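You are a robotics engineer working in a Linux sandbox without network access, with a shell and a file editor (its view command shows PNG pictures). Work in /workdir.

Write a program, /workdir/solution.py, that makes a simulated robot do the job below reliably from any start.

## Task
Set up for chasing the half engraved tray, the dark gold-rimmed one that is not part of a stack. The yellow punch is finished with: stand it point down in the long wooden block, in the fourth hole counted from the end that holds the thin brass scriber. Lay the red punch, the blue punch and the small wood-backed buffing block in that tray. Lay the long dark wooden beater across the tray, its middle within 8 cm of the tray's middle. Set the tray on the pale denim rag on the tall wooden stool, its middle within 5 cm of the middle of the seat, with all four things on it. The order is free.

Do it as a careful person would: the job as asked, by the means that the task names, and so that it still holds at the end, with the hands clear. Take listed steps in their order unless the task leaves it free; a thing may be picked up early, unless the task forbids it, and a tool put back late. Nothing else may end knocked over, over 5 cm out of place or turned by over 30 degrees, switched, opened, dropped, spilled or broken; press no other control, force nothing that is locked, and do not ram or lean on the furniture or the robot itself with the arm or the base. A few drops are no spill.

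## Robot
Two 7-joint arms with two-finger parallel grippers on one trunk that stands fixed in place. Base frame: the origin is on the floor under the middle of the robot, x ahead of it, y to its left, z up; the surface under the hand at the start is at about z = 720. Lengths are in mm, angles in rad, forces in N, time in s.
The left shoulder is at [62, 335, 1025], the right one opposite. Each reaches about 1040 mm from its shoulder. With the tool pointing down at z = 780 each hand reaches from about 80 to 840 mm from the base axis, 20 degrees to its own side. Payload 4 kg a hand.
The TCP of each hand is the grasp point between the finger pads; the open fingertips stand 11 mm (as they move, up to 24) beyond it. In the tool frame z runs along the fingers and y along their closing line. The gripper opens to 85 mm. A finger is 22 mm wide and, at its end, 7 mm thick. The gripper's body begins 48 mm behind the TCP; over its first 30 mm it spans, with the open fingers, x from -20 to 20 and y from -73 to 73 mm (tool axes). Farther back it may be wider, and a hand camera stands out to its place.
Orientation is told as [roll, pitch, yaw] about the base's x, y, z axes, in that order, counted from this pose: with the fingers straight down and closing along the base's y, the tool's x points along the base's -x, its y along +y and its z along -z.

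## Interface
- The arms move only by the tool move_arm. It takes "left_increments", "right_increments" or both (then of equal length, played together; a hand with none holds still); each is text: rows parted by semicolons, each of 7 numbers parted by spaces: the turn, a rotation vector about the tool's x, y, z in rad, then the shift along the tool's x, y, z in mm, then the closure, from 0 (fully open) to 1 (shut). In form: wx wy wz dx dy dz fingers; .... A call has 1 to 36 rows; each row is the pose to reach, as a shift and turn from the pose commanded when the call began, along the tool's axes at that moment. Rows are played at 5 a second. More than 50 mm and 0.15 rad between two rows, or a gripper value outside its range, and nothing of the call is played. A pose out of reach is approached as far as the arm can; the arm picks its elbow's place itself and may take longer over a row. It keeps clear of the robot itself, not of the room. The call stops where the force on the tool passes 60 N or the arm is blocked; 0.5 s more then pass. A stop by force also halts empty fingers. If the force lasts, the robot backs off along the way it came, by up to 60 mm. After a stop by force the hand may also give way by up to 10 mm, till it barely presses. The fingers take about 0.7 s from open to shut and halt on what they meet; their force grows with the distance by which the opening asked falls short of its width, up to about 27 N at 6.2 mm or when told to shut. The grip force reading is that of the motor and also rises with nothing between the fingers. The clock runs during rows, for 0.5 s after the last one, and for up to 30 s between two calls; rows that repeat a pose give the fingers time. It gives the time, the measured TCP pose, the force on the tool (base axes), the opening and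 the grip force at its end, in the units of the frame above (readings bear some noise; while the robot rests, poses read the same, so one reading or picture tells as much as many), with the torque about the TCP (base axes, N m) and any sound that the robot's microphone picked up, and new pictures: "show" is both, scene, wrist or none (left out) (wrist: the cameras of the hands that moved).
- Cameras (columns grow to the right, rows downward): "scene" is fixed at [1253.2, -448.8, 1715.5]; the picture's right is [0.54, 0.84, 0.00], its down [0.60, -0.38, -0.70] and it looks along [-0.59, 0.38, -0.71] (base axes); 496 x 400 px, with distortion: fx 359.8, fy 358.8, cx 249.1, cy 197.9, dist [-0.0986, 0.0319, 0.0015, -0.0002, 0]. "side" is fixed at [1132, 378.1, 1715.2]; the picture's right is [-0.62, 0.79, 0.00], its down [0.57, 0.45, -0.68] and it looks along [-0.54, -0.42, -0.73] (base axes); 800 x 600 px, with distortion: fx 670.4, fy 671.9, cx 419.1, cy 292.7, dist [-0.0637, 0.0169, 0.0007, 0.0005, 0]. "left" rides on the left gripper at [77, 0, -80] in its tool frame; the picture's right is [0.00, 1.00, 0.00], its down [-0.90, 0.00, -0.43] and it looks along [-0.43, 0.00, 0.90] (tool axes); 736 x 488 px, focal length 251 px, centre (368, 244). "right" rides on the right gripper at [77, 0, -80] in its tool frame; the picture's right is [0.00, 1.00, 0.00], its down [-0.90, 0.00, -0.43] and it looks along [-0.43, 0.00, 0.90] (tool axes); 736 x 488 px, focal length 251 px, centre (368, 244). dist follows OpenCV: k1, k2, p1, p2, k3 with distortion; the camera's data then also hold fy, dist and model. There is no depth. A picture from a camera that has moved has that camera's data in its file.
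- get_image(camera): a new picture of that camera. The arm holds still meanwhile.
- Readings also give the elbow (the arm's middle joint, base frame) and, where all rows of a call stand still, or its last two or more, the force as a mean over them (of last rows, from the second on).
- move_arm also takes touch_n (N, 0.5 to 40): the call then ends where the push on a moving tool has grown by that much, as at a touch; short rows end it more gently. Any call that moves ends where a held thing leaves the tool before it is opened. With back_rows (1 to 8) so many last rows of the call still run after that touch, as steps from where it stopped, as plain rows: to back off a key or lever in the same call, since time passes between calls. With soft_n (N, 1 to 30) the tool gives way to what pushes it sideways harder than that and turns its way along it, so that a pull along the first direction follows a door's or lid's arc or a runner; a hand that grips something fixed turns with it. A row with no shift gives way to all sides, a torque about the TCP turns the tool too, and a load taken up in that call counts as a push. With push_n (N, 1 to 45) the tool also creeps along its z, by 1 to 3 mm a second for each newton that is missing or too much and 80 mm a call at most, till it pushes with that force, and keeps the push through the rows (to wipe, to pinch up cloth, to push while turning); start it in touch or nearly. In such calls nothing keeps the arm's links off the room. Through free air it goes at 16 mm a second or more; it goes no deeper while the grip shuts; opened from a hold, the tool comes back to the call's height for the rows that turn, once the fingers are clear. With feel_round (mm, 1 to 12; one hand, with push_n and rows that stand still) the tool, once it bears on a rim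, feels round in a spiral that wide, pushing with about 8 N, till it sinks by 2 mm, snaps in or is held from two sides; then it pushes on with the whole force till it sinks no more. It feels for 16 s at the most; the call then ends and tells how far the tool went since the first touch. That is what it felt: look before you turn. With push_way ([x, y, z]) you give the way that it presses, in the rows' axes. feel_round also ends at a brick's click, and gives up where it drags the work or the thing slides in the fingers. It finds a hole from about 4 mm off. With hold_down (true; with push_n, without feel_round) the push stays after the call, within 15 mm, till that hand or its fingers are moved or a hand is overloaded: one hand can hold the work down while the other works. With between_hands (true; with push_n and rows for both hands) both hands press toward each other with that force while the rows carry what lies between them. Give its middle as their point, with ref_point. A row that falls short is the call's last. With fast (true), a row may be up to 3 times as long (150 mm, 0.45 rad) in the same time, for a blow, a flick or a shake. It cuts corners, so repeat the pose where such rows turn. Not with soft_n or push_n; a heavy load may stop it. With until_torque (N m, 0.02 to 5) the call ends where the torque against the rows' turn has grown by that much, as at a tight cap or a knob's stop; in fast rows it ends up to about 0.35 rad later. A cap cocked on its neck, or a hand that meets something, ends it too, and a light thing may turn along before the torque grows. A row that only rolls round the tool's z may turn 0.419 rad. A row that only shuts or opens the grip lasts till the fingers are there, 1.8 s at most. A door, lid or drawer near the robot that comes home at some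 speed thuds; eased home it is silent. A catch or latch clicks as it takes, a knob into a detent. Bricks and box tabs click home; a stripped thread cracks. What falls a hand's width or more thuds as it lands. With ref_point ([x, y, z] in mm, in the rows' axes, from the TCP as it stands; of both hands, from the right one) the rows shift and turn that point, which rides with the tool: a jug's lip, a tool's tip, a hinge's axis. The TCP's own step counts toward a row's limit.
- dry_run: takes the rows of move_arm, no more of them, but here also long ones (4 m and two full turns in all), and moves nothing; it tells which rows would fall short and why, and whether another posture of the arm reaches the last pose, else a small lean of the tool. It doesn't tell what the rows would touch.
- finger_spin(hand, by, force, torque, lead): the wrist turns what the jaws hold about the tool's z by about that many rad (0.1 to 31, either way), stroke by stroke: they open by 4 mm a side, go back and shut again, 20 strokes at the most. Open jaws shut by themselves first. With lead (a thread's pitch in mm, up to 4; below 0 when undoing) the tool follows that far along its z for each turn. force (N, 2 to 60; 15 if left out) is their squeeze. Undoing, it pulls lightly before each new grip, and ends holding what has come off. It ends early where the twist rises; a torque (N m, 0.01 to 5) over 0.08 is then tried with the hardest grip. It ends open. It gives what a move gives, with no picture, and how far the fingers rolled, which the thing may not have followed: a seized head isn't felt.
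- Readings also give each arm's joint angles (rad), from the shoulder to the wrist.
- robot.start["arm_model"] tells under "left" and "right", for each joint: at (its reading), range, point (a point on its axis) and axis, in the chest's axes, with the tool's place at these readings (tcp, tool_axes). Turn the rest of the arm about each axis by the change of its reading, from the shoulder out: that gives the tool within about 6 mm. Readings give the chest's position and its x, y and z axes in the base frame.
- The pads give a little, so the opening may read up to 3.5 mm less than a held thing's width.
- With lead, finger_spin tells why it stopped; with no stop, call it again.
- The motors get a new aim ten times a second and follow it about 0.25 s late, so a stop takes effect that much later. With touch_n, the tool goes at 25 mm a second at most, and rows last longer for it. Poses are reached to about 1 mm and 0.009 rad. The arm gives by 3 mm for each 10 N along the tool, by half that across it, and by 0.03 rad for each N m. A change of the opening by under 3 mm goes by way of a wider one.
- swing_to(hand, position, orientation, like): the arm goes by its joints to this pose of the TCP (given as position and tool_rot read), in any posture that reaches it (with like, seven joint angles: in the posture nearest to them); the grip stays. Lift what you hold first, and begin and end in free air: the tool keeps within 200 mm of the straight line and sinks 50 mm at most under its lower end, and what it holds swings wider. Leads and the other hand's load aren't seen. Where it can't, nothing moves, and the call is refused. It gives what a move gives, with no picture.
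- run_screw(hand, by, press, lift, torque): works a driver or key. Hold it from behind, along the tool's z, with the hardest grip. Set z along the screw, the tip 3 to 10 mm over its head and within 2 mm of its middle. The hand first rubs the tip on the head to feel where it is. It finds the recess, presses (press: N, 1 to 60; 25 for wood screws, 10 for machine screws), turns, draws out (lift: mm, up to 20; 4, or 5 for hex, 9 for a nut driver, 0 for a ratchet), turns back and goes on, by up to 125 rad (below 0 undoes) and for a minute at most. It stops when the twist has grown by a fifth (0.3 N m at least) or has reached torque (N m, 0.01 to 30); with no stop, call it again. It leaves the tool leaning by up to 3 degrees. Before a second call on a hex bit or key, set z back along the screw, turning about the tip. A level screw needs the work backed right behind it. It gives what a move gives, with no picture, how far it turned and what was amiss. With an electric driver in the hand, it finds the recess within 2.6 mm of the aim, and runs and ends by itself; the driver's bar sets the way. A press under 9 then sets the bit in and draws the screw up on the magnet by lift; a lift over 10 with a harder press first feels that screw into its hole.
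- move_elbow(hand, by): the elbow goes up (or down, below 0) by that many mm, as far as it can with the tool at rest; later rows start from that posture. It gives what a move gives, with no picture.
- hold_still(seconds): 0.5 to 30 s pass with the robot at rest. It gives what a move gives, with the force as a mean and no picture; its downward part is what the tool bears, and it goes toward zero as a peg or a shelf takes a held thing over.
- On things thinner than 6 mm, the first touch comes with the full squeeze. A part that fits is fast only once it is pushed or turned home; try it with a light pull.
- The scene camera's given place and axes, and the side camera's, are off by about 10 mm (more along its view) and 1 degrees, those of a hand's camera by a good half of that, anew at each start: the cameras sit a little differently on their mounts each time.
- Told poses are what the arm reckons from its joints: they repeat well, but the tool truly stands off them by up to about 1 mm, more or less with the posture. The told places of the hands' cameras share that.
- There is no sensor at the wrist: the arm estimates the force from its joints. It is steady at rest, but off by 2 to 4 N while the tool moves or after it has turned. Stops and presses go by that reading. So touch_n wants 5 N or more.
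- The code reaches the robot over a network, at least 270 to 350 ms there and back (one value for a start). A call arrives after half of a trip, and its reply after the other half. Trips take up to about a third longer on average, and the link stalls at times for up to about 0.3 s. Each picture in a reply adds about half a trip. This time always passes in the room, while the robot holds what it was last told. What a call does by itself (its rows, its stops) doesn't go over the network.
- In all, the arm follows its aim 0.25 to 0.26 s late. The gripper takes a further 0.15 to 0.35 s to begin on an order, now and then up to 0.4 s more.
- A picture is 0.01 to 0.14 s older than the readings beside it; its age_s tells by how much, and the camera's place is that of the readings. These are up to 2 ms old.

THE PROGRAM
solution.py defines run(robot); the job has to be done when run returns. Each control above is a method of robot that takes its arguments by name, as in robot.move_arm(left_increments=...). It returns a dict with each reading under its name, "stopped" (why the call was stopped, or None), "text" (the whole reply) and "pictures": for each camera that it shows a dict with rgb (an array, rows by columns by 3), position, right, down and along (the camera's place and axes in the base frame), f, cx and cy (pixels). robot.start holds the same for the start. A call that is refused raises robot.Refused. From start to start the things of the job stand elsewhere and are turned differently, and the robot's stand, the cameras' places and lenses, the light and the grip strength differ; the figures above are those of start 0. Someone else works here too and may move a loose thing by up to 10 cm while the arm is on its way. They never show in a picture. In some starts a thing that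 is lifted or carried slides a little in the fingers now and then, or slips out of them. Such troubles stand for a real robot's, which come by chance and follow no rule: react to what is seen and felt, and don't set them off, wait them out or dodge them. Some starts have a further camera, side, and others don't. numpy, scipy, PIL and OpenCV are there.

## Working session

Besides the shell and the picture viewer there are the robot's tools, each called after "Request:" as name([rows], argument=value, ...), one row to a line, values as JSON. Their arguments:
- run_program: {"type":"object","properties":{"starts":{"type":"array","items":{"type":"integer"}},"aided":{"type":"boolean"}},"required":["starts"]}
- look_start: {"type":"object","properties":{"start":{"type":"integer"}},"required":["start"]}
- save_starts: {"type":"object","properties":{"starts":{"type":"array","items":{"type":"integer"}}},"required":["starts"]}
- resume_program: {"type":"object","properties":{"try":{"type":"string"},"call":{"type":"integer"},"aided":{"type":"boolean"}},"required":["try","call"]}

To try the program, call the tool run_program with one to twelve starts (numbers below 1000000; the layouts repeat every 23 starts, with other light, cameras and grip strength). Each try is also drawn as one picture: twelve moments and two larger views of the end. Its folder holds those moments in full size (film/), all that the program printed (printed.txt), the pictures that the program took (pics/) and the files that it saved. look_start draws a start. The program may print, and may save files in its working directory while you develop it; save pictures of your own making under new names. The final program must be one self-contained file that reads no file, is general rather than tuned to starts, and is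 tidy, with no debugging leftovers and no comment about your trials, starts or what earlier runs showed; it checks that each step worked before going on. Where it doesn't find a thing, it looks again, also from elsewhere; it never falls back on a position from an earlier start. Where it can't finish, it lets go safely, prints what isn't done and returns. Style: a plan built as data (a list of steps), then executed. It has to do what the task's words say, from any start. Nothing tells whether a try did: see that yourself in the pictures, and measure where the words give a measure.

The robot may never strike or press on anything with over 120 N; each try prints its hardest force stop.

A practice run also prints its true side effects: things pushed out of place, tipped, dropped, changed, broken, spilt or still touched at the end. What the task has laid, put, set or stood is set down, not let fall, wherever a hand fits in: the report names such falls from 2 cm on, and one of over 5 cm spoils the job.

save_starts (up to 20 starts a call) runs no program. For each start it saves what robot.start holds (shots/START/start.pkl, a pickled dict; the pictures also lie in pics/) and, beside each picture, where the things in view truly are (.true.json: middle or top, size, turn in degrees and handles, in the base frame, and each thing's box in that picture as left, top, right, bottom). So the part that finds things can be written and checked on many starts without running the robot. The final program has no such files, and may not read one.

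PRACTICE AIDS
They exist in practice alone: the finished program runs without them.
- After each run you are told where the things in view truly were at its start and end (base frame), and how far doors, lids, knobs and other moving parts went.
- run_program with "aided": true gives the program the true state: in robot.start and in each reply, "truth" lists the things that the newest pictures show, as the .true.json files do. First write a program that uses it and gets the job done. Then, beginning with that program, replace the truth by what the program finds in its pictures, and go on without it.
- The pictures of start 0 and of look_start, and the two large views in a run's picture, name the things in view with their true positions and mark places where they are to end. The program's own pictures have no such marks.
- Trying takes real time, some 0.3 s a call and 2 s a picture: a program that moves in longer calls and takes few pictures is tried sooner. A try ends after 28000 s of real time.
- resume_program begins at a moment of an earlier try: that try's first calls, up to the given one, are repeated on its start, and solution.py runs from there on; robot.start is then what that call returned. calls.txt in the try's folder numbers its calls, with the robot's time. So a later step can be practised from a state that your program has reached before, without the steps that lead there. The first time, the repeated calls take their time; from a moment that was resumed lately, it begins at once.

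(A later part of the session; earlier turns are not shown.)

```bash
cd /workdir; cat src/d_body.py src/e_goals.py
```

```text
# ------------------------------------------------------------------ the robot

HANDS = ("left", "right")
OPEN, SHUT = 85.0, 0.0
ROWS_PER_CALL = 24
TURN_PER_MM = 0.003     # a row may turn by this many rad for each mm of its pace

WRIST_BEHIND = 310.0    # from the TCP back to the wrist joint
JOINT_MARGINS = (0.12, 0.08, 0.12, 0.05, 0.12, 0.08, 0.12)
AT_EASE = vec(0, 0.7, 0, 1.7, 0, 0.5, 0)

ROBOT_FRAME = {
    "pole": post_distance(vec(60, 0), 35, lambda r: 1600),
    "crossbar": box_distance(pose((50, 0, 700)), (120, 450, 45)),
}


class Setback(Exception):
    """Something did not go as meant. The step can be tried again after a new look."""


def strain(angles):
    """How far a posture is from one that leaves the arm free to go on in any direction."""
    return float((((angles - AT_EASE) * (0.4, 0.4, 0.9, 0, 0.7, 0.2, 0.25)) ** 2).sum())


class Arm:
    """A model of one arm: what it reaches, and where its links go."""

    def __init__(self, start, hand):
        model, chest = start["arm_model"][hand], pose(start["chest position"], np.transpose(start["chest axes"]))
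        self.zero, self.limits = vec(*model["at"]), np.array(model["range"]) + np.outer(JOINT_MARGINS, (1, -1))
        self.limits[3, 0] = 0.35    # the elbow is never quite straight
        self.points = carry(chest, model["point"])
        self.axes = np.array([unit(chest[:3, :3] @ axis) for axis in model["axis"]])
        self.tool = chest @ pose(model["tcp"], Rotation.from_matrix(np.transpose(model["tool_axes"])).as_matrix())
        self.shoulder = self.points[1]

    def forward(self, angles):
        """The tool's pose, and a point on each joint's axis with the axis itself."""
        R, shift, points, axes = np.eye(3), np.zeros(3), [], []
        for point, axis, change in zip(self.points, self.axes, angles - self.zero):
            points.append(R @ point + shift)
            axes.append(R @ axis)
            R = R @ turn(axis * change)
            shift = points[-1] - R @ point
        return pose(shift, R) @ self.tool, np.array(points), np.array(axes)

    def follow(self, goal, angles, limited=True):
        """The joint angles that bring the tool to goal with the least motion, and whether they do."""
        low, high = np.minimum(self.limits[:, 0], angles), np.maximum(self.limits[:, 1], angles)
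        for _ in range(12):
            T, points, axes = self.forward(angles)
            error = np.r_[(goal[:3, 3] - T[:3, 3]) / 300, turn_of(goal[:3, :3] @ T[:3, :3].T)]
            if error @ error < 0.004 ** 2:
                return angles, True
            J = np.vstack([np.cross(axes, T[:3, 3] - points).T / 300, axes.T])
            for _ in range(2):      # a joint that is at its limit leaves the work to the others
                change = J.T @ np.linalg.solve(J @ J.T + 0.002 * np.eye(6), error)
                stuck = np.where(change < 0, angles <= low, angles >= high)
                if not (limited and stuck.any()):
                    break
                J[:, stuck] = 0
            angles = angles + change * 0.4 / max(np.abs(change).max(), 0.4)
            angles = np.clip(angles, low, high) if limited else angles
        return angles, False

    def spans(self, T):
        """Whether the wrist is neither too near the shoulder nor too far from it, at a pose or at each of many."""
        reach = np.linalg.norm(T[..., :3, 3] - WRIST_BEHIND * T[..., :3, 2] - self.shoulder, axis=-1)
        return (255 < reach) & (reach < 725)

    def postures(self, T, angles):
        """Joint angles within the limits that give the pose T, with the wrist bent one way or the other."""
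        if not self.spans(T):
            return []
        for goal in straight(self.forward(angles)[0], T, 130):
            angles, _ = self.follow(goal, angles, limited=False)
        flipped = angles * (1, 1, 1, 1, 1, -1, 1) + (0, 0, 0, 0, np.pi, 0, np.pi)
        both = [self.follow(T, np.clip(np.radians(wrapped(np.degrees(guess))), *self.limits.T)) for guess in (angles, flipped)]
        return [angles for angles, reached in both if reached]

    def arc(self, A, B, first, last, pace):
        """The tool's path from A to B while the joints turn evenly from their first angles to their last."""
        corners = [A, *(self.forward(angles)[0] for angles in np.linspace(first, last, 14)[1:-1]), B]
        fine = np.concatenate([straight(a, b, pace / 6) for a, b in zip(corners, corners[1:])])
        return fine[(len(fine) - 1) % 6::6]

    def links(self, angles):
        """Spheres along the upper arm and the forearm."""
        shoulder, elbow, wrist = self.forward(angles)[1][[1, 3, 5]]
        return np.array(chain(shoulder, elbow, 7, 55) + chain(elbow, wrist, 6, 52)[1:])


@dataclass
class Load:
    """What a hand holds."""
    grip: "Grip"
    origin: np.ndarray  # the pose it was taken from


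class Body:
    """The robot's latest readings, and the calls that move it."""

    def __init__(self, robot):
        self.robot, self.readings = robot, robot.start
        self.arms = {hand: Arm(robot.start, hand) for hand in HANDS}
        self.cameras = {hand: Camera() for hand in HANDS}
        self.openings = dict.fromkeys(HANDS, OPEN)
        self.loads = {}

    def tool(self, hand):
        axes = Rotation.from_euler("xyz", self.readings[f"{hand}_tool_rot"]).as_matrix() @ TOOL_DOWN
        return pose(self.readings[f"{hand}_position"], axes)

    def angles(self, hand):
        return vec(*self.readings[f"{hand}_joint angles"])

    def gap(self, hand):
        return self.readings[f"{hand}_finger_gap"]

    def outline(self, hand):
        """The hand and its load as spheres in the tool frame."""
        return self.loads[hand].grip.holding() if hand in self.loads else hand_spheres(self.gap(hand))

    def spheres(self, hand):
        return np.vstack([carry_spheres(self.tool(hand), self.outline(hand)), self.arms[hand].links(self.angles(hand))])

    def view(self, hand, picture=None):
        picture = picture or self.robot.get_image(camera=hand)["pictures"][hand]
        return View(picture, self.cameras[hand], np.vstack([self.spheres(h) for h in HANDS]))

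    def rows(self, hand, path):
        closure = 1 - self.openings[hand] / OPEN
        return ";".join(" ".join(f"{v:.4f}" for v in (*turn_of(T[:3, :3]), *T[:3, 3], closure))
                        for T in inverse(self.tool(hand)) @ path)

    def play(self, paths, **options):
        """Moves each named hand through its poses, one a row. True if that was stopped on the way."""
        for first in range(0, min(map(len, paths.values())), ROWS_PER_CALL):
            parts = {hand: path[first:first + ROWS_PER_CALL] for hand, path in paths.items()}
            try:
                self.readings = self.robot.move_arm(**{f"{hand}_increments": self.rows(hand, parts[hand]) for hand in parts}, **options)
            except self.robot.Refused as refusal:
                raise Setback(f"a move was refused: {refusal}")
            for hand in parts:
                if hand in self.loads and not self.loads[hand].grip.fills(self.gap(hand)):
                    raise Setback(f"the {self.loads[hand].grip.name} is no longer in the {hand} hand")
            if self.readings["stopped"]:
                return True
            for hand, part in parts.items():
                if not alike(self.tool(hand), part[-1], 22, 6):
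                    raise Setback(f"the {hand} hand fell short of its aim")
        return False

    def line(self, hand, goal, pace, **options):
        """Moves the tool straight to goal, by pace mm a row; a second hand on the same load goes along.
        True if that was stopped on the way."""
        path, hands = straight(self.tool(hand), goal, pace), self.loads if hand in self.loads else [hand]
        return self.play({h: path @ inverse(self.tool(hand)) @ self.tool(h) for h in hands}, **options)

    def fingers(self, hand, opening):
        self.openings[hand] = opening
        self.play({hand: self.tool(hand)[None]})


# ------------------------------------------------------------------ foreseeing motions

CLUTTER = 65.0      # the height of odds and ends on the table that the scene does not list
EMPTY_PACE, LADEN_PACE, TRAY_PACE = 40, 28, 18      # mm a row
RISES = (0, 70, 160, 280)
SIDESTEPS = ((0, 0), (70, 0), (0, -70), (0, 70), (-70, 0), (150, 0))


def alike(A, B, distance, degrees):
    return (np.linalg.norm(A[:3, 3] - B[:3, 3]) < distance
            and np.linalg.norm(turn_of(A[:3, :3].T @ B[:3, :3])) < np.radians(degrees))


def sweep(start, place, pace, tilt=(0, 0, 0), yaw=0.0):
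    """Poses from start along a line to place, turning by the vector tilt and by yaw rad about the vertical."""
    way, angle = place - start[:3, 3], np.linalg.norm(tilt) + abs(yaw)
    count = int(max(np.linalg.norm(way), angle / TURN_PER_MM) / pace) + 1
    done = np.linspace(0, 1, count + 1)[1:, None]
    poses = np.tile(np.eye(4), (count, 1, 1))
    poses[:, :3, :3] = (Rotation.from_rotvec(done * yaw * UP) * Rotation.from_rotvec(done * tilt)).as_matrix() @ start[:3, :3]
    poses[:, :3, 3] = start[:3, 3] + done * way
    return poses


def straight(A, B, pace):
    return sweep(A, B[:3, 3], pace, tilt=turn_of(B[:3, :3] @ A[:3, :3].T))


def swivels(A, B, pace):
    """The two straight paths from A to B that turn about the vertical, and tilt no more than they must."""
    whole = B[:3, :3] @ A[:3, :3].T
    yaw = np.arctan2(whole[1, 0] - whole[0, 1], whole[0, 0] + whole[1, 1])
    return [sweep(A, B[:3, 3], pace, turn_of(turn(-yaw * UP) @ whole), way) for way in (yaw, yaw - np.copysign(2 * np.pi, yaw))]


def detours(A, path, pace):
    """The path from A itself, then ever higher and wider variants of it."""
    yield path
    for aside, rise in itertools.product(SIDESTEPS, RISES):
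        top, across = max(A[2, 3], path[-1, 2, 3]) + rise, path.copy()
        across[:, :2, 3], across[:, 2, 3] = path[:, :2, 3] + aside, top
        yield np.concatenate([sweep(A, vec(*A[:2, 3] + aside, top), pace), across, sweep(across[-1], path[-1, :3, 3], pace)])


@dataclass
class Route:
    path: np.ndarray    # the tool's poses, one a row
    angles: np.ndarray  # the joints at its end

    def cost(self):
        return strain(self.angles) + 0.03 * len(self.path)


class Planner:
    """Tries out one arm's motions among the obstacles, without moving."""

    def __init__(self, arm, obstacles):
        self.arm, self.obstacles = arm, obstacles

    def clearances(self, poses, outline):
        """For each obstacle, how near it comes at each pose to the spheres that ride with the tool."""
        centres = np.einsum("mij,nj->mni", poses[:, :3, :3], outline[:, :3]) + poses[:, None, :3, 3]
        return {name: (distance(centres) - outline[:, 3]).min(axis=1) for name, distance in self.obstacles.items()}

    def room(self, path, outline, touching=()):
        """The least clearance of the spheres along the path, but for obstacles that they only touch."""
        nearest = {name: near.min() for name, near in self.clearances(path, outline).items()}
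        return min(near for name, near in nearest.items() if name not in touching or near < -4)

    def trace(self, path, angles):
        """The joint angles at the path's end, or None if the arm cannot follow it freely."""
        links = [self.arm.links(angles)[2:]]
        for T in path:
            before = angles
            angles, reached = self.arm.follow(T, angles)
            if not reached or np.abs(angles - before).max() > 0.45:
                return None
            links.append(self.arm.links(angles)[2:])
        links = np.array(links)
        for name, distance in self.obstacles.items():
            near = (distance(links[..., :3]) - links[..., 3]).min(axis=1)
            if near.min() < min(10 + CLUTTER * (name == "table"), near[0] - 5):
                return None
        return angles

    def airy(self, A, path, outline, room):
        """Whether the path gains that much room as it leaves A, and keeps it until it nears its end."""
        poses = np.concatenate([A[None], path])
        gone = np.r_[0, np.cumsum(np.linalg.norm(np.diff(poses[:, :2, 3], axis=0), axis=1))]
        for name, near in self.clearances(poses, outline).items():
            ends = np.minimum(near[0] + 0.2 * gone, near[-1] + 0.2 * (gone[-1] - gone))
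            if (near < np.minimum(ends - 2, room + CLUTTER * (name == "table"))).any():
                return False
        return True

    def routes(self, A, B, angles, grip=None):
        """Free ways from A to B, with what the grip holds. The shortest that strains the arm least comes first."""
        postures = self.arm.postures(B, angles)
        if not postures:
            return []
        outline, pace = (grip.holding(), LADEN_PACE) if grip else (hand_spheres(OPEN), EMPTY_PACE)
        plain, arcs = swivels(A, B, pace), [self.arm.arc(A, B, angles, posture, pace) for posture in postures]
        choices = [plain[:1] + arcs] if grip is None else [plain, arcs] if grip.name in PUNCHES else [plain]
        for room, bases in itertools.product((30, 12), choices):
            routes = []
            for base in bases:
                free = (path for path in detours(A, base, pace) if self.arm.spans(path[3:]).all() and self.airy(A, path, outline, room))
                traced = (Route(path, self.trace(path, angles)) for path in itertools.islice(free, 3))
                routes += itertools.islice((route for route in traced if route.angles is not None), 1)
            if routes:
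                return sorted(routes, key=Route.cost)
        return []


# ------------------------------------------------------------------ grips

FINGER_HALF_WIDTH = 11.0


@dataclass(frozen=True, eq=False)
class Grip:
    kind: Kind
    tool: np.ndarray    # the tool's pose in the thing's frame
    width: float        # of the thing between the pads
    opening: float      # of the fingers before and after

    @property
    def name(self):
        return self.kind.name

    def thing(self):
        """The held thing as spheres in the tool frame."""
        return carry_spheres(inverse(self.tool), self.kind.body)

    def holding(self):
        return np.vstack([hand_spheres(self.width), self.thing()])

    def fills(self, gap):
        return 0.4 * self.width < gap < self.width + 20


def top_grip(kind, yaw, lean, above, along=0.0, slack=24.0):
    """Fingers that straddle the thing at `along`, their lowest corner `above` its underside."""
    length, width, thickness = kind.half
    width, axes = 2 * (length if yaw % 180 else width), leaning(yaw, lean)
    tips = vec(along, 0, above - thickness + FINGER_HALF_WIDTH * abs(np.sin(np.radians(lean))))
    tips[:2] += min(thickness, 10) * axes[:2, 2]
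    return Grip(kind, pose(tips - finger_reach(width) * axes[:, 2], axes), width, min(width + slack, OPEN))


def grips(kind, T, aim):
    """The ways to take a thing that is at the pose T and is to end like the pose aim, best first."""
    if kind.name in PUNCHES and (standing(T) or standing(aim)):
        return [top_grip(kind, 180, -lean, -4 if standing(T) else 1, along=-10) for lean in (18, 26, 12)]
    if kind.name in PUNCHES:
        return [top_grip(kind, yaw, lean, 1, along, slack) for along, slack in ((0, 24), (0, 12), (-28, 12), (18, 12))
                for lean in (0, 15, -15, 30, 50) for yaw in (0, 180)]
    if kind.name == BUFFER:
        return [top_grip(kind, yaw, lean, 2 * kind.half[2] - 28, 0, slack) for slack in (24, 12)
                for lean in (0, -15, 15, -28, 28, 50) for yaw in (0, 90)]
    return [top_grip(kind, 0, lean, 2 * kind.half[2] - 25, along, 18) for along in (0, 15, -15) for lean in (0, 20, 45, 52, 58)]


@dataclass(frozen=True)
class Pinch:
    """A grip that lies flat on the tray's sloping wall. The wrists must be wide apart while the tray is near
    and closer together when it is far, so the pads may swivel on the wall along the way."""
    grip: Grip
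    swivel: np.ndarray  # a rotation vector in the tool frame
    cost: float

    def path(self, flight, tool):
        """The poses of a tool that starts at `tool` in the tray's frame, while the tray follows the flight."""
        gone = np.linalg.norm(flight[:, :2, 3] - flight[0, :2, 3], axis=1)
        pads, turns = pose((0, 0, 5)), np.tile(np.eye(4), (len(flight), 1, 1))
        turns[:, :3, :3] = Rotation.from_rotvec(np.outer(gone / gone[-1], self.swivel)).as_matrix()
        return flight @ tool @ pads @ turns @ inverse(pads)


def pinches(hand):
    """The ways for a hand to hold its side of the tray, best first: across from the other hand, and with little swivel."""
    sign, found = 1 if hand == "left" else -1, []
    for side, skew, roll in itertools.product(range(70, 127, 4), range(-10, 41, 10), (0, 180)):
        axes = leaning(180, 53) @ about("z", 90) @ about("y", -sign * skew) @ about("z", roll)
        grip = Grip(KINDS[TRAY], level((0, 0, 0), sign * side) @ pose((152, 0, 12), axes), 3.5, 22)
        found += [Pinch(grip, about("z", roll) @ np.radians([0, -sign * swivel, 0]), abs(side - 90) + 1.2 * swivel + 0.25 * abs(skew))
                  for swivel in range(0, min(43 - skew, 33), 6)]
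    return sorted(found, key=lambda pinch: pinch.cost)


def fanned(middle, step, count):
    """Values that spread out to both sides of the middle one."""
    return [middle + step * k for k in sorted(range(-count, count + 1), key=abs)]


def rolled(T):
    """The frames of a standing punch, all round its own axis."""
    facing = upright((0, 0, 0), 0)[:3, :3]
    tilt = turn(np.cross(-UP, T[:3, 0]))
    return [pose(T[:3, 3], tilt @ about("z", yaw) @ facing) for yaw in fanned(135, 15, 11)]


def frames(scene, name):
    """The frames that describe a thing's pose equally well."""
    T = scene.poses[name]
    if name in PUNCHES:
        return rolled(T) if standing(T) else [T]
    return [T, T @ level((0, 0, 0), 180)]


# ------------------------------------------------------------------ goals
# A goal gives the poses that would meet it, best first, and tells whether the scene meets it.

def lies_in_tray(scene, name):
    if name not in scene.poses or TRAY not in scene.poses or standing(scene.poses[name]):
        return False
    place, tray = scene.place(name), scene.place(TRAY)
    return flat_distance(place, tray) < TRAY_FLOOR_RADIUS + 15 and abs(place[2] - tray[2]) < 25


@dataclass(frozen=True)
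class InTray:
    """Things lie side by side along the line from the robot, so that the beater's line hides none of them."""
    aside: float    # to the left of the tray's middle
    support, words = TRAY, "lie in the tray"

    def aims(self, scene, name):
        ahead, half = bearing(scene.place(TRAY)), scene.kinds[name].half[:2]
        spots = [xy for xy in area(fanned(0, 14, 4), fanned(self.aside, 6, 28))
                 if np.hypot(*(np.abs(xy[:2]) + half)) < TRAY_FLOOR_RADIUS + 3]
        spots.sort(key=lambda xy: np.hypot(2 * xy[0], xy[1] - self.aside) + 100 * (abs(xy[1]) < KINDS[BEATER].half[1] + half[1]))
        places = carry(level(scene.place(TRAY), ahead), spots)
        return scene.resting(scene.kinds[name], np.array([(x, y, ahead + yaw) for x, y, _ in places for yaw in (0, 180)]))

    def met(self, scene, name):
        return lies_in_tray(scene, name)


@dataclass(frozen=True)
class InHole:
    number: int
    support, words = BLOCK, "stand point down in its hole"

    def aims(self, scene, name):
        return rolled(upright(scene.hole(self.number) + (KINDS[name].half[0] - HOLE_DEPTH) * UP, 0))

    def met(self, scene, name):
        return standing(scene.poses[name]) and flat_distance(scene.place(name), scene.hole(self.number)) < 15


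@dataclass(frozen=True)
class OnSeat:
    within: float
    support, words = SEAT, "stand on the middle of the seat"

    def aims(self, scene, name):
        middle = scene.place(SEAT) + KINDS[name].half[2] * UP
        return [level(middle, yaw) for yaw in fanned(0, 10, 3)]

    def met(self, scene, name):
        place, seat = scene.place(name), scene.place(SEAT)
        return place[2] > seat[2] and flat_distance(place, seat) < self.within


@dataclass(frozen=True)
class AcrossTray:
    within: float
    support, words = TRAY, "lie across the tray"

    def aims(self, scene, name):
        tray = scene.place(TRAY)
        middle = tray + (KINDS[TRAY].half[2] + scene.kinds[name].half[2]) * UP
        return [level(middle, bearing(tray) + yaw + flip) @ pose((0, aside, 0))
                for yaw in fanned(0, 15, 6) for aside in fanned(0, 12, 4) for flip in (0, 180)]

    def met(self, scene, name):
        T, tray = scene.poses[name], scene.place(TRAY)
        ends = carry(T, [(side * KINDS[name].half[0], 0, 0) for side in (-1, 1)])
        return (flat_distance(T[:3, 3], tray) < self.within and T[2, 3] > tray[2]
                and max(flat_distance(end, tray) for end in ends) > TRAY_RADIUS)


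@dataclass(frozen=True)
class Aside:
    """A free place on the table, between the arms, from which a thing can be taken anew."""
    support = None

    def aims(self, scene, name):
        places = area(fanned(scene.bare[0], 40, 1), fanned(scene.bare[1], 40, 1))
        return scene.resting(scene.kinds[name], np.array([(x, y, yaw) for x, y, _ in places for yaw in (-45, 135, -20, 160, -70, 110)]))


@dataclass(frozen=True)
class Back:
    """The place that a thing was taken from."""
    origin: np.ndarray
    support = None

    def aims(self, scene, name):
        return [self.origin]
```

```bash
cd /workdir; sed -n 1,320p src/f_work.py
```

```text
# ------------------------------------------------------------------ looking and handling

CAMERA_PLACE, CAMERA_AXIS = vec(77, 0, -80), unit(vec(-0.43, 0, 0.9))     # in the tool frame
TABLE_MIDDLE, TABLE_REACH = vec(560, 0, NOMINAL_TABLE), vec(380, 750)
PARKED = {"left": vec(350, 430, 1100), "right": vec(350, -430, 1100)}

# Poses high above everything from which the bench is surveyed: hand, place, yaw and lean of the tool.
OUTLOOKS = [
    ("right", (380, -420, 1130), 90, 20),
    ("left", (400, 230, 1200), -90, 20),
    ("left", (540, 300, 1300), -10, 50),
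    ("left", (600, 40, 1300), 15, 50),
]
FURTHER_OUTLOOKS = [
    ("left", (400, 420, 1250), 20, 30),
    ("left", (520, 480, 1320), 30, 55),
    ("right", (450, -560, 1200), -30, 25),
    ("right", (560, -250, 1320), 10, 55),
    ("right", (450, -100, 1200), 40, 25),
]

AMPLE_ROOM, LEAST_ROOM = 8.0, 1.5
LEAD_IN, HOVER, LIFT, ABOVE = 52.0, 85.0, 70.0, (110.0, 60.0)
TRAY_LIFT = 45.0
GUARD_N, TOUCH_N = 9, 6


class Impasse(Setback):
    """There is no way to do a step as things stand."""


def entry(grasp):
    return grasp @ pose((0, 0, -LEAD_IN))


def hover(grasp):
    return shifted(entry(grasp), HOVER * UP)


def way_out(grasp):
    """The path of the open hand from a grasp to its hover."""
    return np.concatenate([grasp[None], straight(grasp, entry(grasp), 20), straight(entry(grasp), hover(grasp), 25)])


def other(hand):
    return HANDS[1 - HANDS.index(hand)]


def by_room(options, room_of):
    """The options with ample room in their own order, then the tight ones, the roomiest first."""
    tight = []
    for option in options:
        room = room_of(option)
        if room >= AMPLE_ROOM:
            yield option
        elif room >= LEAST_ROOM:
            tight.append((room, option))
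    yield from (option for _, option in sorted(tight, key=lambda pair: -pair[0]))


class Mover:
    """Moves the hands through free air."""

    def __init__(self, robot):
        self.body, self.scene = Body(robot), Scene()

    def planner(self, hand, without=(), alone=False):
        """A planner for the hand; alone, it counts on the other arm making way."""
        obstacles = {name: distance for name, distance in self.scene.obstacles().items() if name not in without}
        if not alone:
            obstacles["other arm"] = spheres_distance(self.body.spheres(other(hand)))
        return Planner(self.body.arms[hand], obstacles | ROBOT_FRAME)

    def travel(self, paths):
        if self.body.play(paths):
            raise Setback(f"a hand was stopped on its way: {self.body.readings['stopped']}")

    def go(self, hand, goals):
        """Takes the empty hand to the first of the goals that it can get to. False if there is none."""
        planner, start = self.planner(hand), self.body.tool(hand)
        clear = (goal for goal in goals if planner.arm.spans(goal) and planner.room(goal[None], hand_spheres(OPEN)) > 25)
        for goal in itertools.islice(clear, 12):
            for route in planner.routes(start, goal, self.body.angles(hand)):
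                self.travel({hand: route.path})
                return True
        return False

    def park(self, hand):
        if hand not in self.body.loads and np.linalg.norm(self.body.tool(hand)[:3, 3] - PARKED[hand]) > 90:
            if not self.go(hand, [pose(PARKED[hand] + rise * UP, leaning(yaw, 0)) for yaw in fanned(0, 60, 3) for rise in (0, 80)]):
                raise Setback(f"the {hand} hand finds no free way back")

    def free_hands(self, place):
        """The empty hands, the one on that place's side first."""
        return [hand for hand in (HANDS if place[1] > -200 else HANDS[::-1]) if hand not in self.body.loads]


class Looker(Mover):
    """Keeps the scene up to date."""

    def view_from(self, hand, goals):
        """A view from the first of the tool poses that the hand can get to, or None."""
        self.body.openings[hand] = OPEN
        return self.body.view(hand) if self.go(hand, goals) else None

    def outlooks(self, poses):
        """Views from those of the poses that a free hand can get to."""
        for hand, place, yaw, lean in poses:
            if hand not in self.body.loads:
                if flat_distance(place, self.body.tool(other(hand))[:3, 3]) < 300:
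                    self.park(other(hand))
                view = self.view_from(hand, [pose(vec(*place) + rise * UP, leaning(yaw, lean)) for rise in (0, 60)])
                if view:
                    yield view

    def look(self, place, distance=320, turned=0):
        """A view of a place from above, as steep as a free hand can manage."""
        for hand in self.free_hands(place):
            self.park(other(hand))
            outward, goals = bearing(place - self.body.arms[hand].shoulder), []
            for lean, farther, yaw in itertools.product((25, 42, 58), (0, 70), fanned(outward + turned, 30, 5)):
                axes = leaning(yaw, lean)
                goals.append(pose(place - axes @ (CAMERA_PLACE + (distance + farther) * CAMERA_AXIS), axes))
            view = self.view_from(hand, goals)
            if view:
                return view
        raise Setback("no hand can get a view of the place")

    def spot(self, name, views, near, reach):
        """Finds a thing in the views and notes its pose. If it is not there, its old pose is in doubt."""
        scene = self.scene
        sighting, old = find(scene, name, views, near, reach), scene.poses.get(name)
        if sighting is None:
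            scene.doubtful.add(name)
            return False
        scene.doubtful.discard(name)
        score, kind, T = sighting
        if name == BLOCK and old is not None:
            T = T @ level((0, 0, 0), 0 if old[:3, 0] @ T[:3, 0] > 0 else 180)
            scene.block_read &= alike(old, T, 15, 10)
            if alike(old, T, 6, 3) and score < scene.scores[name] - 0.02:
                return True     # the clearer sighting stands
        scene.scores[name], scene.kinds[name], scene.poses[name] = score, kind, T
        return True

    def refresh(self, view, sought=()):
        """Finds anew the sought things, and whatever else ought to be in plain view."""
        for name in THINGS:
            if name in self.scene.poses and (name in sought or in_plain_view(self.scene, name, view)):
                self.spot(name, [view], self.scene.place(name), 130)

    def search(self, name):
        """Makes sure of a thing's pose: looks where it was last, from several sides, then everywhere."""
        if self.scene.knows(name):
            return
        if name in self.scene.poses:
            near = self.scene.place(name)
            for distance, turned, reach in ((320, 0, 150), (400, -80, 300), (400, 80, 300)):
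                view = self.look(near, distance, turned)
                self.refresh(view)
                if self.spot(name, [view], near, reach):
                    return
        if name == SEAT or not any(self.spot(name, [view], TABLE_MIDDLE, TABLE_REACH) for view in self.outlooks(OUTLOOKS + FURTHER_OUTLOOKS)):
            raise Impasse(f"the {name} is nowhere to be seen")

    def study_block(self):
        """Looks closely at the block, to tell its ends apart and see what stands in it."""
        scene, views = self.scene, []
        for turned in (-50, 0, -100, 50):
            self.search(BLOCK)
            views.append(self.look(scene.place(BLOCK), 290, turned))
            self.refresh(views[-1], [BLOCK])
            for name in PUNCHES:
                if not scene.knows(name):
                    self.spot(name, views[-1:], scene.place(BLOCK), 150)
            scene.block_read = scene.knows(BLOCK) and read_block(scene, views[-2:])
            if scene.block_read:
                return views
        raise Setback("the scriber's end of the block cannot be told")

    def note_seat(self, views):
        found = find_seat(views)
        if found:
            self.scene.poses[SEAT], self.scene.seat_half = found
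        return bool(found)

    def survey(self):
        """Calibrates the hand cameras on the table top and finds the furniture and the things."""
        scene, body = self.scene, self.body
        views = [body.view(hand, body.robot.start["pictures"][hand]) for hand in HANDS]
        views += self.outlooks(OUTLOOKS)
        scene.table = calibrate(views, scene.table)
        scene.stacks, further = find_stacks(scene, views), self.outlooks(FURTHER_OUTLOOKS)
        while not self.note_seat(views[::-1]) and (view := next(further, None)):
            views.append(view)
        for name in THINGS:
            self.spot(name, views[:4], TABLE_MIDDLE, TABLE_REACH)
        if SEAT in scene.poses:
            views.append(self.look(scene.place(SEAT), 380))
        views += self.study_block()
        scene.table = calibrate(views, scene.table)
        self.note_seat(views[::-1])
        self.refresh(views[-1], [BLOCK])
        self.search(TRAY)
        scene.bare = scene.place(TRAY)


class Worker(Looker):
    """Takes things and puts them down."""

    def supports(self, kind, T):
        """What a thing rests on, or stands in, at the pose T."""
        centres, radii, obstacles = carry(T, kind.body[:, :3]), kind.body[:, 3], self.scene.obstacles()

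        def bears(distance):
            near = distance(centres) - radii
            return (near < 0).any() if standing(T) else ((near < 4) & (distance(centres + UP) - radii > near + 0.6)).any()
        return [name for name in ("table", TRAY, BLOCK, SEAT) if name != kind.name and name in obstacles and bears(obstacles[name])]

    def room_to_take(self, planner, T, grip):
        """The room that the open hand has round a thing at the pose T, and on its way there."""
        grasp = T @ grip.tool
        if not planner.arm.spans(way_out(grasp)).all():
            return -np.inf
        return planner.room(way_out(shifted(grasp, 4 * UP))[:6], hand_spheres(grip.opening), self.supports(grip.kind, T))

    def room_to_put(self, planner, T, grip):
        """The room that a thing has at the pose T, and the hand as it opens and leaves."""
        grasp, supports = T @ grip.tool, self.supports(grip.kind, T)
        if not planner.arm.spans(way_out(grasp)[:4]).all():
            return -np.inf
        room = planner.room(way_out(shifted(grasp, 4 * UP))[:6], hand_spheres(grip.opening), supports)
        return room if standing(T) else min(room, planner.room(grasp[None], grip.thing(), supports))

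    def bringings(self, planner, grip, start, angles, aims):
        """Aims that the held thing can be brought to, each with the route to a pose above it."""
        for aim in itertools.islice(by_room(aims, lambda aim: self.room_to_put(planner, aim, grip)), 6):
            grasp = aim @ grip.tool
            routes = (route for height in ABOVE for route in planner.routes(start, shifted(grasp, height * UP), angles, grip)
                      if planner.trace(np.concatenate([straight(route.path[-1], grasp, 40), way_out(grasp)[1:4]]), route.angles) is not None)
            if route := next(routes, None):
                yield aim, route

    def plan_taking(self, hand, name, goal, alone=False):
        """A frame of the thing and a grip that serve the goal, with the hand's route to the hover; or None."""
        scene, body = self.scene, self.body
        aims, start = goal.aims(scene, name), body.tool(hand)
        empty, laden = self.planner(hand, alone=alone), self.planner(hand, [name], alone)
        options = [(T, grip) for grip in grips(scene.kinds[name], scene.poses[name], aims[0])
                   if empty.arm.spans(np.array(aims) @ grip.tool).any() for T in frames(scene, name)]
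        at_hand = [(T, grip) for T, grip in options if alike(start, hover(T @ grip.tool), 20, 7)]
        for some in (at_hand, options):
            for T, grip in itertools.islice(by_room(some, lambda option: self.room_to_take(laden, *option)), 12):
                grasp = T @ grip.tool
                lifted = shifted(grasp, LIFT * UP)
                for route in empty.routes(start, hover(grasp), body.angles(hand)):
                    angles = laden.trace(np.concatenate([way_out(grasp)[::-1], straight(grasp, lifted, 25)]), route.angles)
                    if angles is not None and next(self.bringings(laden, grip, lifted, angles, aims), None):
                        return T, grip, route
        return None

    def lower(self, hand, goal, beyond):
        """Lowers the tool toward goal, and a little beyond, until it touches. Gives its height over goal."""
        body = self.body
        if body.tool(hand)[2, 3] < goal[2, 3] + 12 or not body.line(hand, shifted(goal, 8 * UP), 5, touch_n=GUARD_N):
            body.line(hand, shifted(goal, -beyond * UP), 2, touch_n=TOUCH_N)
        return body.tool(hand)[2, 3] - goal[2, 3]

    def withdraw(self, hand, opening):
        """Opens the fingers and takes the hand away from what is between them."""
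        body = self.body
        body.fingers(hand, opening)
        grasp = body.tool(hand)
        rise = [hover(grasp)] if body.arms[hand].spans(hover(grasp)) else []
        body.play({hand: np.concatenate([straight(grasp, entry(grasp), 10), *(straight(entry(grasp), T, 25) for T in rise)])})

    def close_on(self, hand, T, grip):
        """Brings the open fingers round the thing and shuts them. False if they did not get it."""
        body, grasp = self.body, T @ grip.tool
        if body.line(hand, entry(grasp), 20):
            return False
        if grip.name in PUNCHES and not standing(T):
            # The pads reach a lying punch's middle only just above the ground, so that is felt for.
            if body.line(hand, shifted(grasp, 9 * UP), 5, touch_n=GUARD_N) or self.lower(hand, grasp, 10) > 5:
                return False
            body.line(hand, shifted(body.tool(hand), 2.3 * UP), 5)
        elif body.line(hand, grasp, 5, touch_n=GUARD_N) and not alike(body.tool(hand), grasp, 6, 5):
            return False
        body.fingers(hand, SHUT)
        return any(abs(body.gap(hand) - width) < min(6, 0.7 * width) for width in (grip.width, *np.multiply(grip.kind.half, 2)))

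    def take(self, name, goal):
        """Picks the thing up in a way that serves the goal. Gives the hand, or None if there is no such way."""
        scene, body = self.scene, self.body
        for hand in self.free_hands(scene.place(name)):
            if self.plan_taking(hand, name, goal, alone=True):
                self.park(other(hand))
                if plan := self.plan_taking(hand, name, goal):
                    break
        else:
            return None
        _, grip, route = plan
        body.openings[hand] = grip.opening
        self.travel({hand: route.path})
        self.refresh(body.view(hand), [name])
        plan = scene.knows(name) and self.plan_taking(hand, name, goal)
        if not plan or not alike(body.tool(hand), hover(plan[0] @ plan[1].tool), 20, 7):
            raise Setback(f"the {name} is not where it was seen before")
        T, grip, _ = plan
        body.openings[hand] = grip.opening
        if not self.close_on(hand, T, grip):
            scene.doubtful.add(name)
            self.withdraw(hand, grip.opening)
            raise Setback(f"the fingers did not get the {name}")
        grip = replace(grip, width=body.gap(hand), opening=min(body.gap(hand) + grip.opening - grip.width, OPEN))
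        body.loads[hand] = Load(grip, T)
        del scene.poses[name]
        body.line(hand, shifted(body.tool(hand), LIFT * UP), 12)
        return hand
```

```bash
cd /workdir; sed -n 320,600p src/f_work.py
```

```text
    def unload(self, hand, T):
        """Notes that the hand's load has gone to the pose T, which a look has yet to confirm."""
        name = self.body.loads.pop(hand).grip.name
        self.scene.poses[name] = T
        self.scene.doubtful.add(name)

    def carry_to(self, hand, goal):
        """Brings the load above an aim of the goal, confirmed by a picture from there. Gives that aim."""
        scene, body, grip = self.scene, self.body, self.body.loads[hand].grip
        for looks in range(4):
            aims, start = goal.aims(scene, grip.name), body.tool(hand)
            below = [aim for aim in aims if any(alike(start, shifted(aim @ grip.tool, height * UP), 9, 5) for height in ABOVE)]
            for some in (below, aims):
                choices = list(itertools.islice(self.bringings(self.planner(hand), grip, start, body.angles(hand), some), 2))
                if choices:
                    break
            else:
                raise Setback(f"there is no free way for the {grip.name}")
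            aim, route = min(choices, key=lambda choice: choice[1].cost() + 0.2 * (choice is not choices[0]))
            if looks and some is below:
                return aim
            self.travel({hand: route.path})
            if goal.support is None:
                return aim
            self.refresh(body.view(hand), [goal.support])
            self.search(goal.support)
        raise Setback(f"the place for the {grip.name} keeps changing")

    def set_down(self, hand, grasp):
        """Lowers the load until it rests. False if that was not with the tool at about the pose grasp."""
        height = self.lower(hand, grasp, 16)
        if height > 8:      # an end that hangs low touches first
            height = self.lower(hand, grasp, 16)
        return -14 < height < 16

    def insert(self, hand, aim):
        """Lowers the held punch into the hole, feeling for the way in. False if it does not go in."""
        body, grasp = self.body, aim @ self.body.loads[hand].grip.tool

        def probe(trial):
            """Goes over to the trial just above where the tool is, then down. Gives the height it stops at."""
            height = min(body.tool(hand)[2, 3] - grasp[2, 3] + 4, HOLE_DEPTH + 12)
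            body.line(hand, shifted(body.tool(hand), 4 * UP), 5)
            body.line(hand, shifted(trial, height * UP), 12)
            body.line(hand, shifted(trial, -6 * UP), 2.5, touch_n=TOUCH_N)
            return body.tool(hand)[2, 3] - grasp[2, 3]

        # A punch that has turned in the fingers has its point farther out or in.
        for outward, aside in ((0, 0), (7, 0), (-7, 0), (0, 5), (0, -5), (14, 0), (-14, 0), (21, 0), (-21, 0)):
            mouth = shifted(grasp, aim[:3, :3] @ (0, aside, outward))
            first = probe(mouth)
            if first < HOLE_DEPTH - 12:
                break
        else:
            return False
        # With the point in, the sleeve may still catch on the hole's edge.
        height = first
        for angle in range(0, 360, 135 // 3):
            if height < max(3.5, first - 6):
                break
            height = probe(shifted(mouth, 2.8 * heading(3 * angle)))
        return height < 18

    def put(self, hand, goal):
        body, grip = self.body, self.body.loads[hand].grip
        aim = self.carry_to(hand, goal)
        if not (self.insert(hand, aim) if standing(aim) else self.set_down(hand, aim @ grip.tool)):
            body.line(hand, shifted(body.tool(hand), 50 * UP), 8)
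            raise Setback(f"the {grip.name} did not come to rest where it should")
        self.unload(hand, aim)
        self.scene.fallen.discard(grip.name)
        self.withdraw(hand, grip.opening)

    def empty_hands(self):
        """Sets down what the hands still hold, and notes what has slipped from them."""
        scene, body = self.scene, self.body
        for hand, load in list(body.loads.items()):
            grip = load.grip
            for goal in (Back(load.origin), Aside()):
                if hand in body.loads and grip.fills(body.gap(hand)):
                    with contextlib.suppress(Setback):
                        self.put(hand, goal)
            if hand in body.loads:
                T = body.tool(hand) @ inverse(grip.tool)
                T = scene.resting(grip.kind, vec(*T[:2, 3], bearing(T[:3, 0]))[None])[0]
                self.unload(hand, T)
                scene.fallen.add(grip.name)
                if grip.fills(body.gap(hand)):
                    self.lower(hand, pose((*body.tool(hand)[:2, 3], scene.table), body.tool(hand)[:3, :3]), 0)
                    self.withdraw(hand, grip.opening)

    def bring(self, name, goal):
        """Brings a thing to its goal, or to a free place if no grip serves both ends. False if neither can be done."""
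        for stage in (goal, Aside()):
            if hand := self.take(name, stage):
                self.put(hand, stage)
                return True
        return False

    def perform(self, name, goal):
        """One try at a step: makes sure where things are, moves the thing, and looks at the result."""
        scene = self.scene
        self.search(goal.support)
        self.search(name)
        if not scene.block_read:
            self.study_block()
        if not is_done(scene, name, goal):
            if not self.bring(name, goal):
                raise Impasse(f"no hand can bring the {name} to its place")
            self.refresh(self.look(scene.place(name), 380 if name in (TRAY, BEATER) else 300), [name])


class Porter(Worker):
    """Also carries the tray, which takes both hands."""

    def flight(self, start, aim):
        """A free, level path for the laden tray from start to above aim, or None."""
        scene, laden = self.scene, [TRAY, *self.scene.riders()]
        outline = np.vstack([carry_spheres(inverse(start) @ scene.poses[name], scene.kinds[name].body) for name in laden])
        planner, top = self.planner("left", laden, alone=True), max(start[2, 3], aim[2, 3]) + TRAY_LIFT
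        for aside in ((40, 0), (0, 0), (-50, -30), (-100, -60)):
            path = np.concatenate([start[None], sweep(start, start[:3, 3] + 24 * UP, 6)])
            for place, yaw in ((start[:2, 3] + aside, 0), (aim[:2, 3], np.radians(bearing(aim[:3, 0])))):
                path = np.concatenate([path, sweep(path[-1], vec(*place, top), TRAY_PACE, yaw=yaw)])
            if planner.airy(start, path[1:], outline, 12):
                return path
        return None

    def holds(self, hand, start, flights):
        """For each flight, the best pinch with which the hand can follow it and the route to that pinch; or None."""
        body, options = self.body, pinches(hand)
        empty, beside = self.planner(hand, alone=True), self.planner(hand, [TRAY], alone=True)
        laden = self.planner(hand, [TRAY, *self.scene.riders()], alone=True)

        @functools.cache
        def room(grip):
            return self.room_to_take(beside, start, grip)

        @functools.cache
        def routes(grip):
            return empty.routes(body.tool(hand), hover(start @ grip.tool), body.angles(hand))

        def whole_way(pinch, flight):
            path = pinch.path(flight, pinch.grip.tool)
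            down = shifted(path[-1], -TRAY_LIFT * UP)
            return np.concatenate([way_out(path[0])[::-1], path, straight(path[-1], down, 25), way_out(down)[1:4]])

        def best(flight):
            ways = ((pinch, whole_way(pinch, flight)) for pinch in by_room(options, lambda pinch: room(pinch.grip)))
            ways = ((pinch, way) for pinch, way in ways if laden.arm.spans(way).all() and laden.room(way, hand_spheres(22), ["table", SEAT]) > 5)
            for pinch, way in itertools.islice(ways, 10):
                for route in routes(pinch.grip):
                    if laden.trace(way, route.angles) is not None:
                        return pinch, route
            return None

        return [best(flight) for flight in flights]

    def plan_carrying(self, goal):
        """An aim of the goal and, for each hand, a pinch and the route to it; or None."""
        start = level(self.scene.place(TRAY))
        flights = [(aim, flight) for aim in goal.aims(self.scene, TRAY) if (flight := self.flight(start, aim)) is not None]
        holds = [self.holds(hand, start, [flight for _, flight in flights]) for hand in HANDS]
        plans = [(aim, dict(zip(HANDS, pair))) for (aim, _), *pair in zip(flights, *holds) if all(pair)]
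        return min(plans, key=lambda plan: sum(pinch.cost for pinch, _ in plan[1].values()), default=None)

    def pinch(self, hand, grip, route):
        """Closes a hand on the rim, after a look from above it."""
        scene, body, expected = self.scene, self.body, self.scene.place(TRAY)
        body.openings[hand] = grip.opening
        self.travel({hand: route.path})
        self.refresh(body.view(hand), [TRAY])
        if not scene.knows(TRAY) or flat_distance(scene.place(TRAY), expected) > 12:
            raise Setback("the tray is not where it was seen before")
        if not self.close_on(hand, level(scene.place(TRAY)), grip):
            scene.doubtful.add(TRAY)
            self.withdraw(hand, grip.opening)
            raise Setback("the fingers did not get the tray")

    def fly(self, aim, pinched):
        """Carries the pinched tray to aim and sets it down. If that fails, it goes back down where it came from."""
        scene, body, start = self.scene, self.body, level(self.scene.place(TRAY))
        flight, laden = self.flight(start, aim), [TRAY, *scene.riders()]
        if flight is None:
            raise Setback("there is no free way for the tray")
        paths = {hand: pinch.path(flight, inverse(start) @ body.tool(hand))[1:] for hand, pinch in pinched.items()}
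        if any(self.planner(hand, laden, alone=True).trace(path, body.angles(hand)) is None for hand, path in paths.items()):
            raise Setback("an arm could not follow the tray from the posture that it is in")
        body.loads = {hand: Load(pinch.grip, start) for hand, pinch in pinched.items()}
        scene.doubtful.update(laden)
        try:
            self.travel(paths)
            if not self.set_down("left", shifted(body.tool("left"), (aim[2, 3] - flight[-1, 2, 3]) * UP)):
                raise Setback("the tray did not come to rest where it should")
        except Setback:
            if not all(pinch.grip.fills(body.gap(hand)) for hand, pinch in pinched.items()):
                scene.fallen.update(laden)
            body.loads = {}
            reached = np.linalg.norm(paths["left"][:, :3, 3] - body.tool("left")[:3, 3], axis=1).argmin()
            back = {hand: path[reached::-1] for hand, path in paths.items()}
            if not body.play({hand: path[:-10] for hand, path in back.items()}):
                body.play({hand: path[-10:] for hand, path in back.items()}, touch_n=GUARD_N)
            raise
        finally:
            body.loads = {}
        scene.poses.update({name: aim @ inverse(start) @ scene.poses[name] for name in laden})
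        scene.fallen.discard(TRAY)

    def bring(self, name, goal):
        if name != TRAY:
            return super().bring(name, goal)
        self.park("right")
        plan, pinched = self.plan_carrying(goal), {}
        if plan is None:
            return False
        try:
            for hand, (pinch, route) in plan[1].items():
                self.pinch(hand, pinch.grip, route)
                pinched[hand] = pinch
            self.fly(plan[0], pinched)
        finally:
            for hand, pinch in reversed(pinched.items()):
                self.withdraw(hand, pinch.grip.opening)
        return True


# ------------------------------------------------------------------ the job

# The blue punch leaves the block first, to make room for the fingers at the fourth hole.
PLAN = [
    (BLUE, InTray(aside=-90)),
    (YELLOW, InHole(number=4)),
    (RED, InTray(aside=-48)),
    (BUFFER, InTray(aside=72)),
    (BEATER, AcrossTray(within=60)),
    (TRAY, OnSeat(within=35)),
]
ATTEMPTS = 12


def is_done(scene, name, goal):
    """A thing that fell is not done even where it fell into its place: it is to be set down there."""
    return scene.knows(name) and scene.knows(goal.support) and name not in scene.fallen and goal.met(scene, name)


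def attempt(worker, action, *arguments):
    """Runs an action. Gives None, or the setback after telling it and emptying the hands."""
    try:
        return action(*arguments)
    except Setback as setback:
        print(f"Setback: {setback}.")
        with contextlib.suppress(Setback):
            worker.empty_hands()
        return setback


def execute(worker, plan):
    """Always takes up the first step that is not done. One at an impasse waits until another is done."""
    attempts, waiting = collections.Counter(), set()
    while steps := [(name, goal) for name, goal in plan
                    if not is_done(worker.scene, name, goal) and attempts[name] < ATTEMPTS and name not in waiting]:
        name, goal = steps[0]
        attempts[name] += 1
        if isinstance(attempt(worker, worker.perform, name, goal), Impasse):
            waiting.add(name)
        elif is_done(worker.scene, name, goal):
            waiting.clear()


def run(robot):
    worker = Porter(robot)
    if any(attempt(worker, worker.survey) is None for _ in range(2)):
        execute(worker, PLAN)
    for hand in HANDS:
        attempt(worker, worker.park, hand)
    left_over = [f"Not done: the {name} was not seen to {goal.words}." for name, goal in PLAN if not is_done(worker.scene, name, goal)]
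    print("\n".join(left_over) or "Done.")
```

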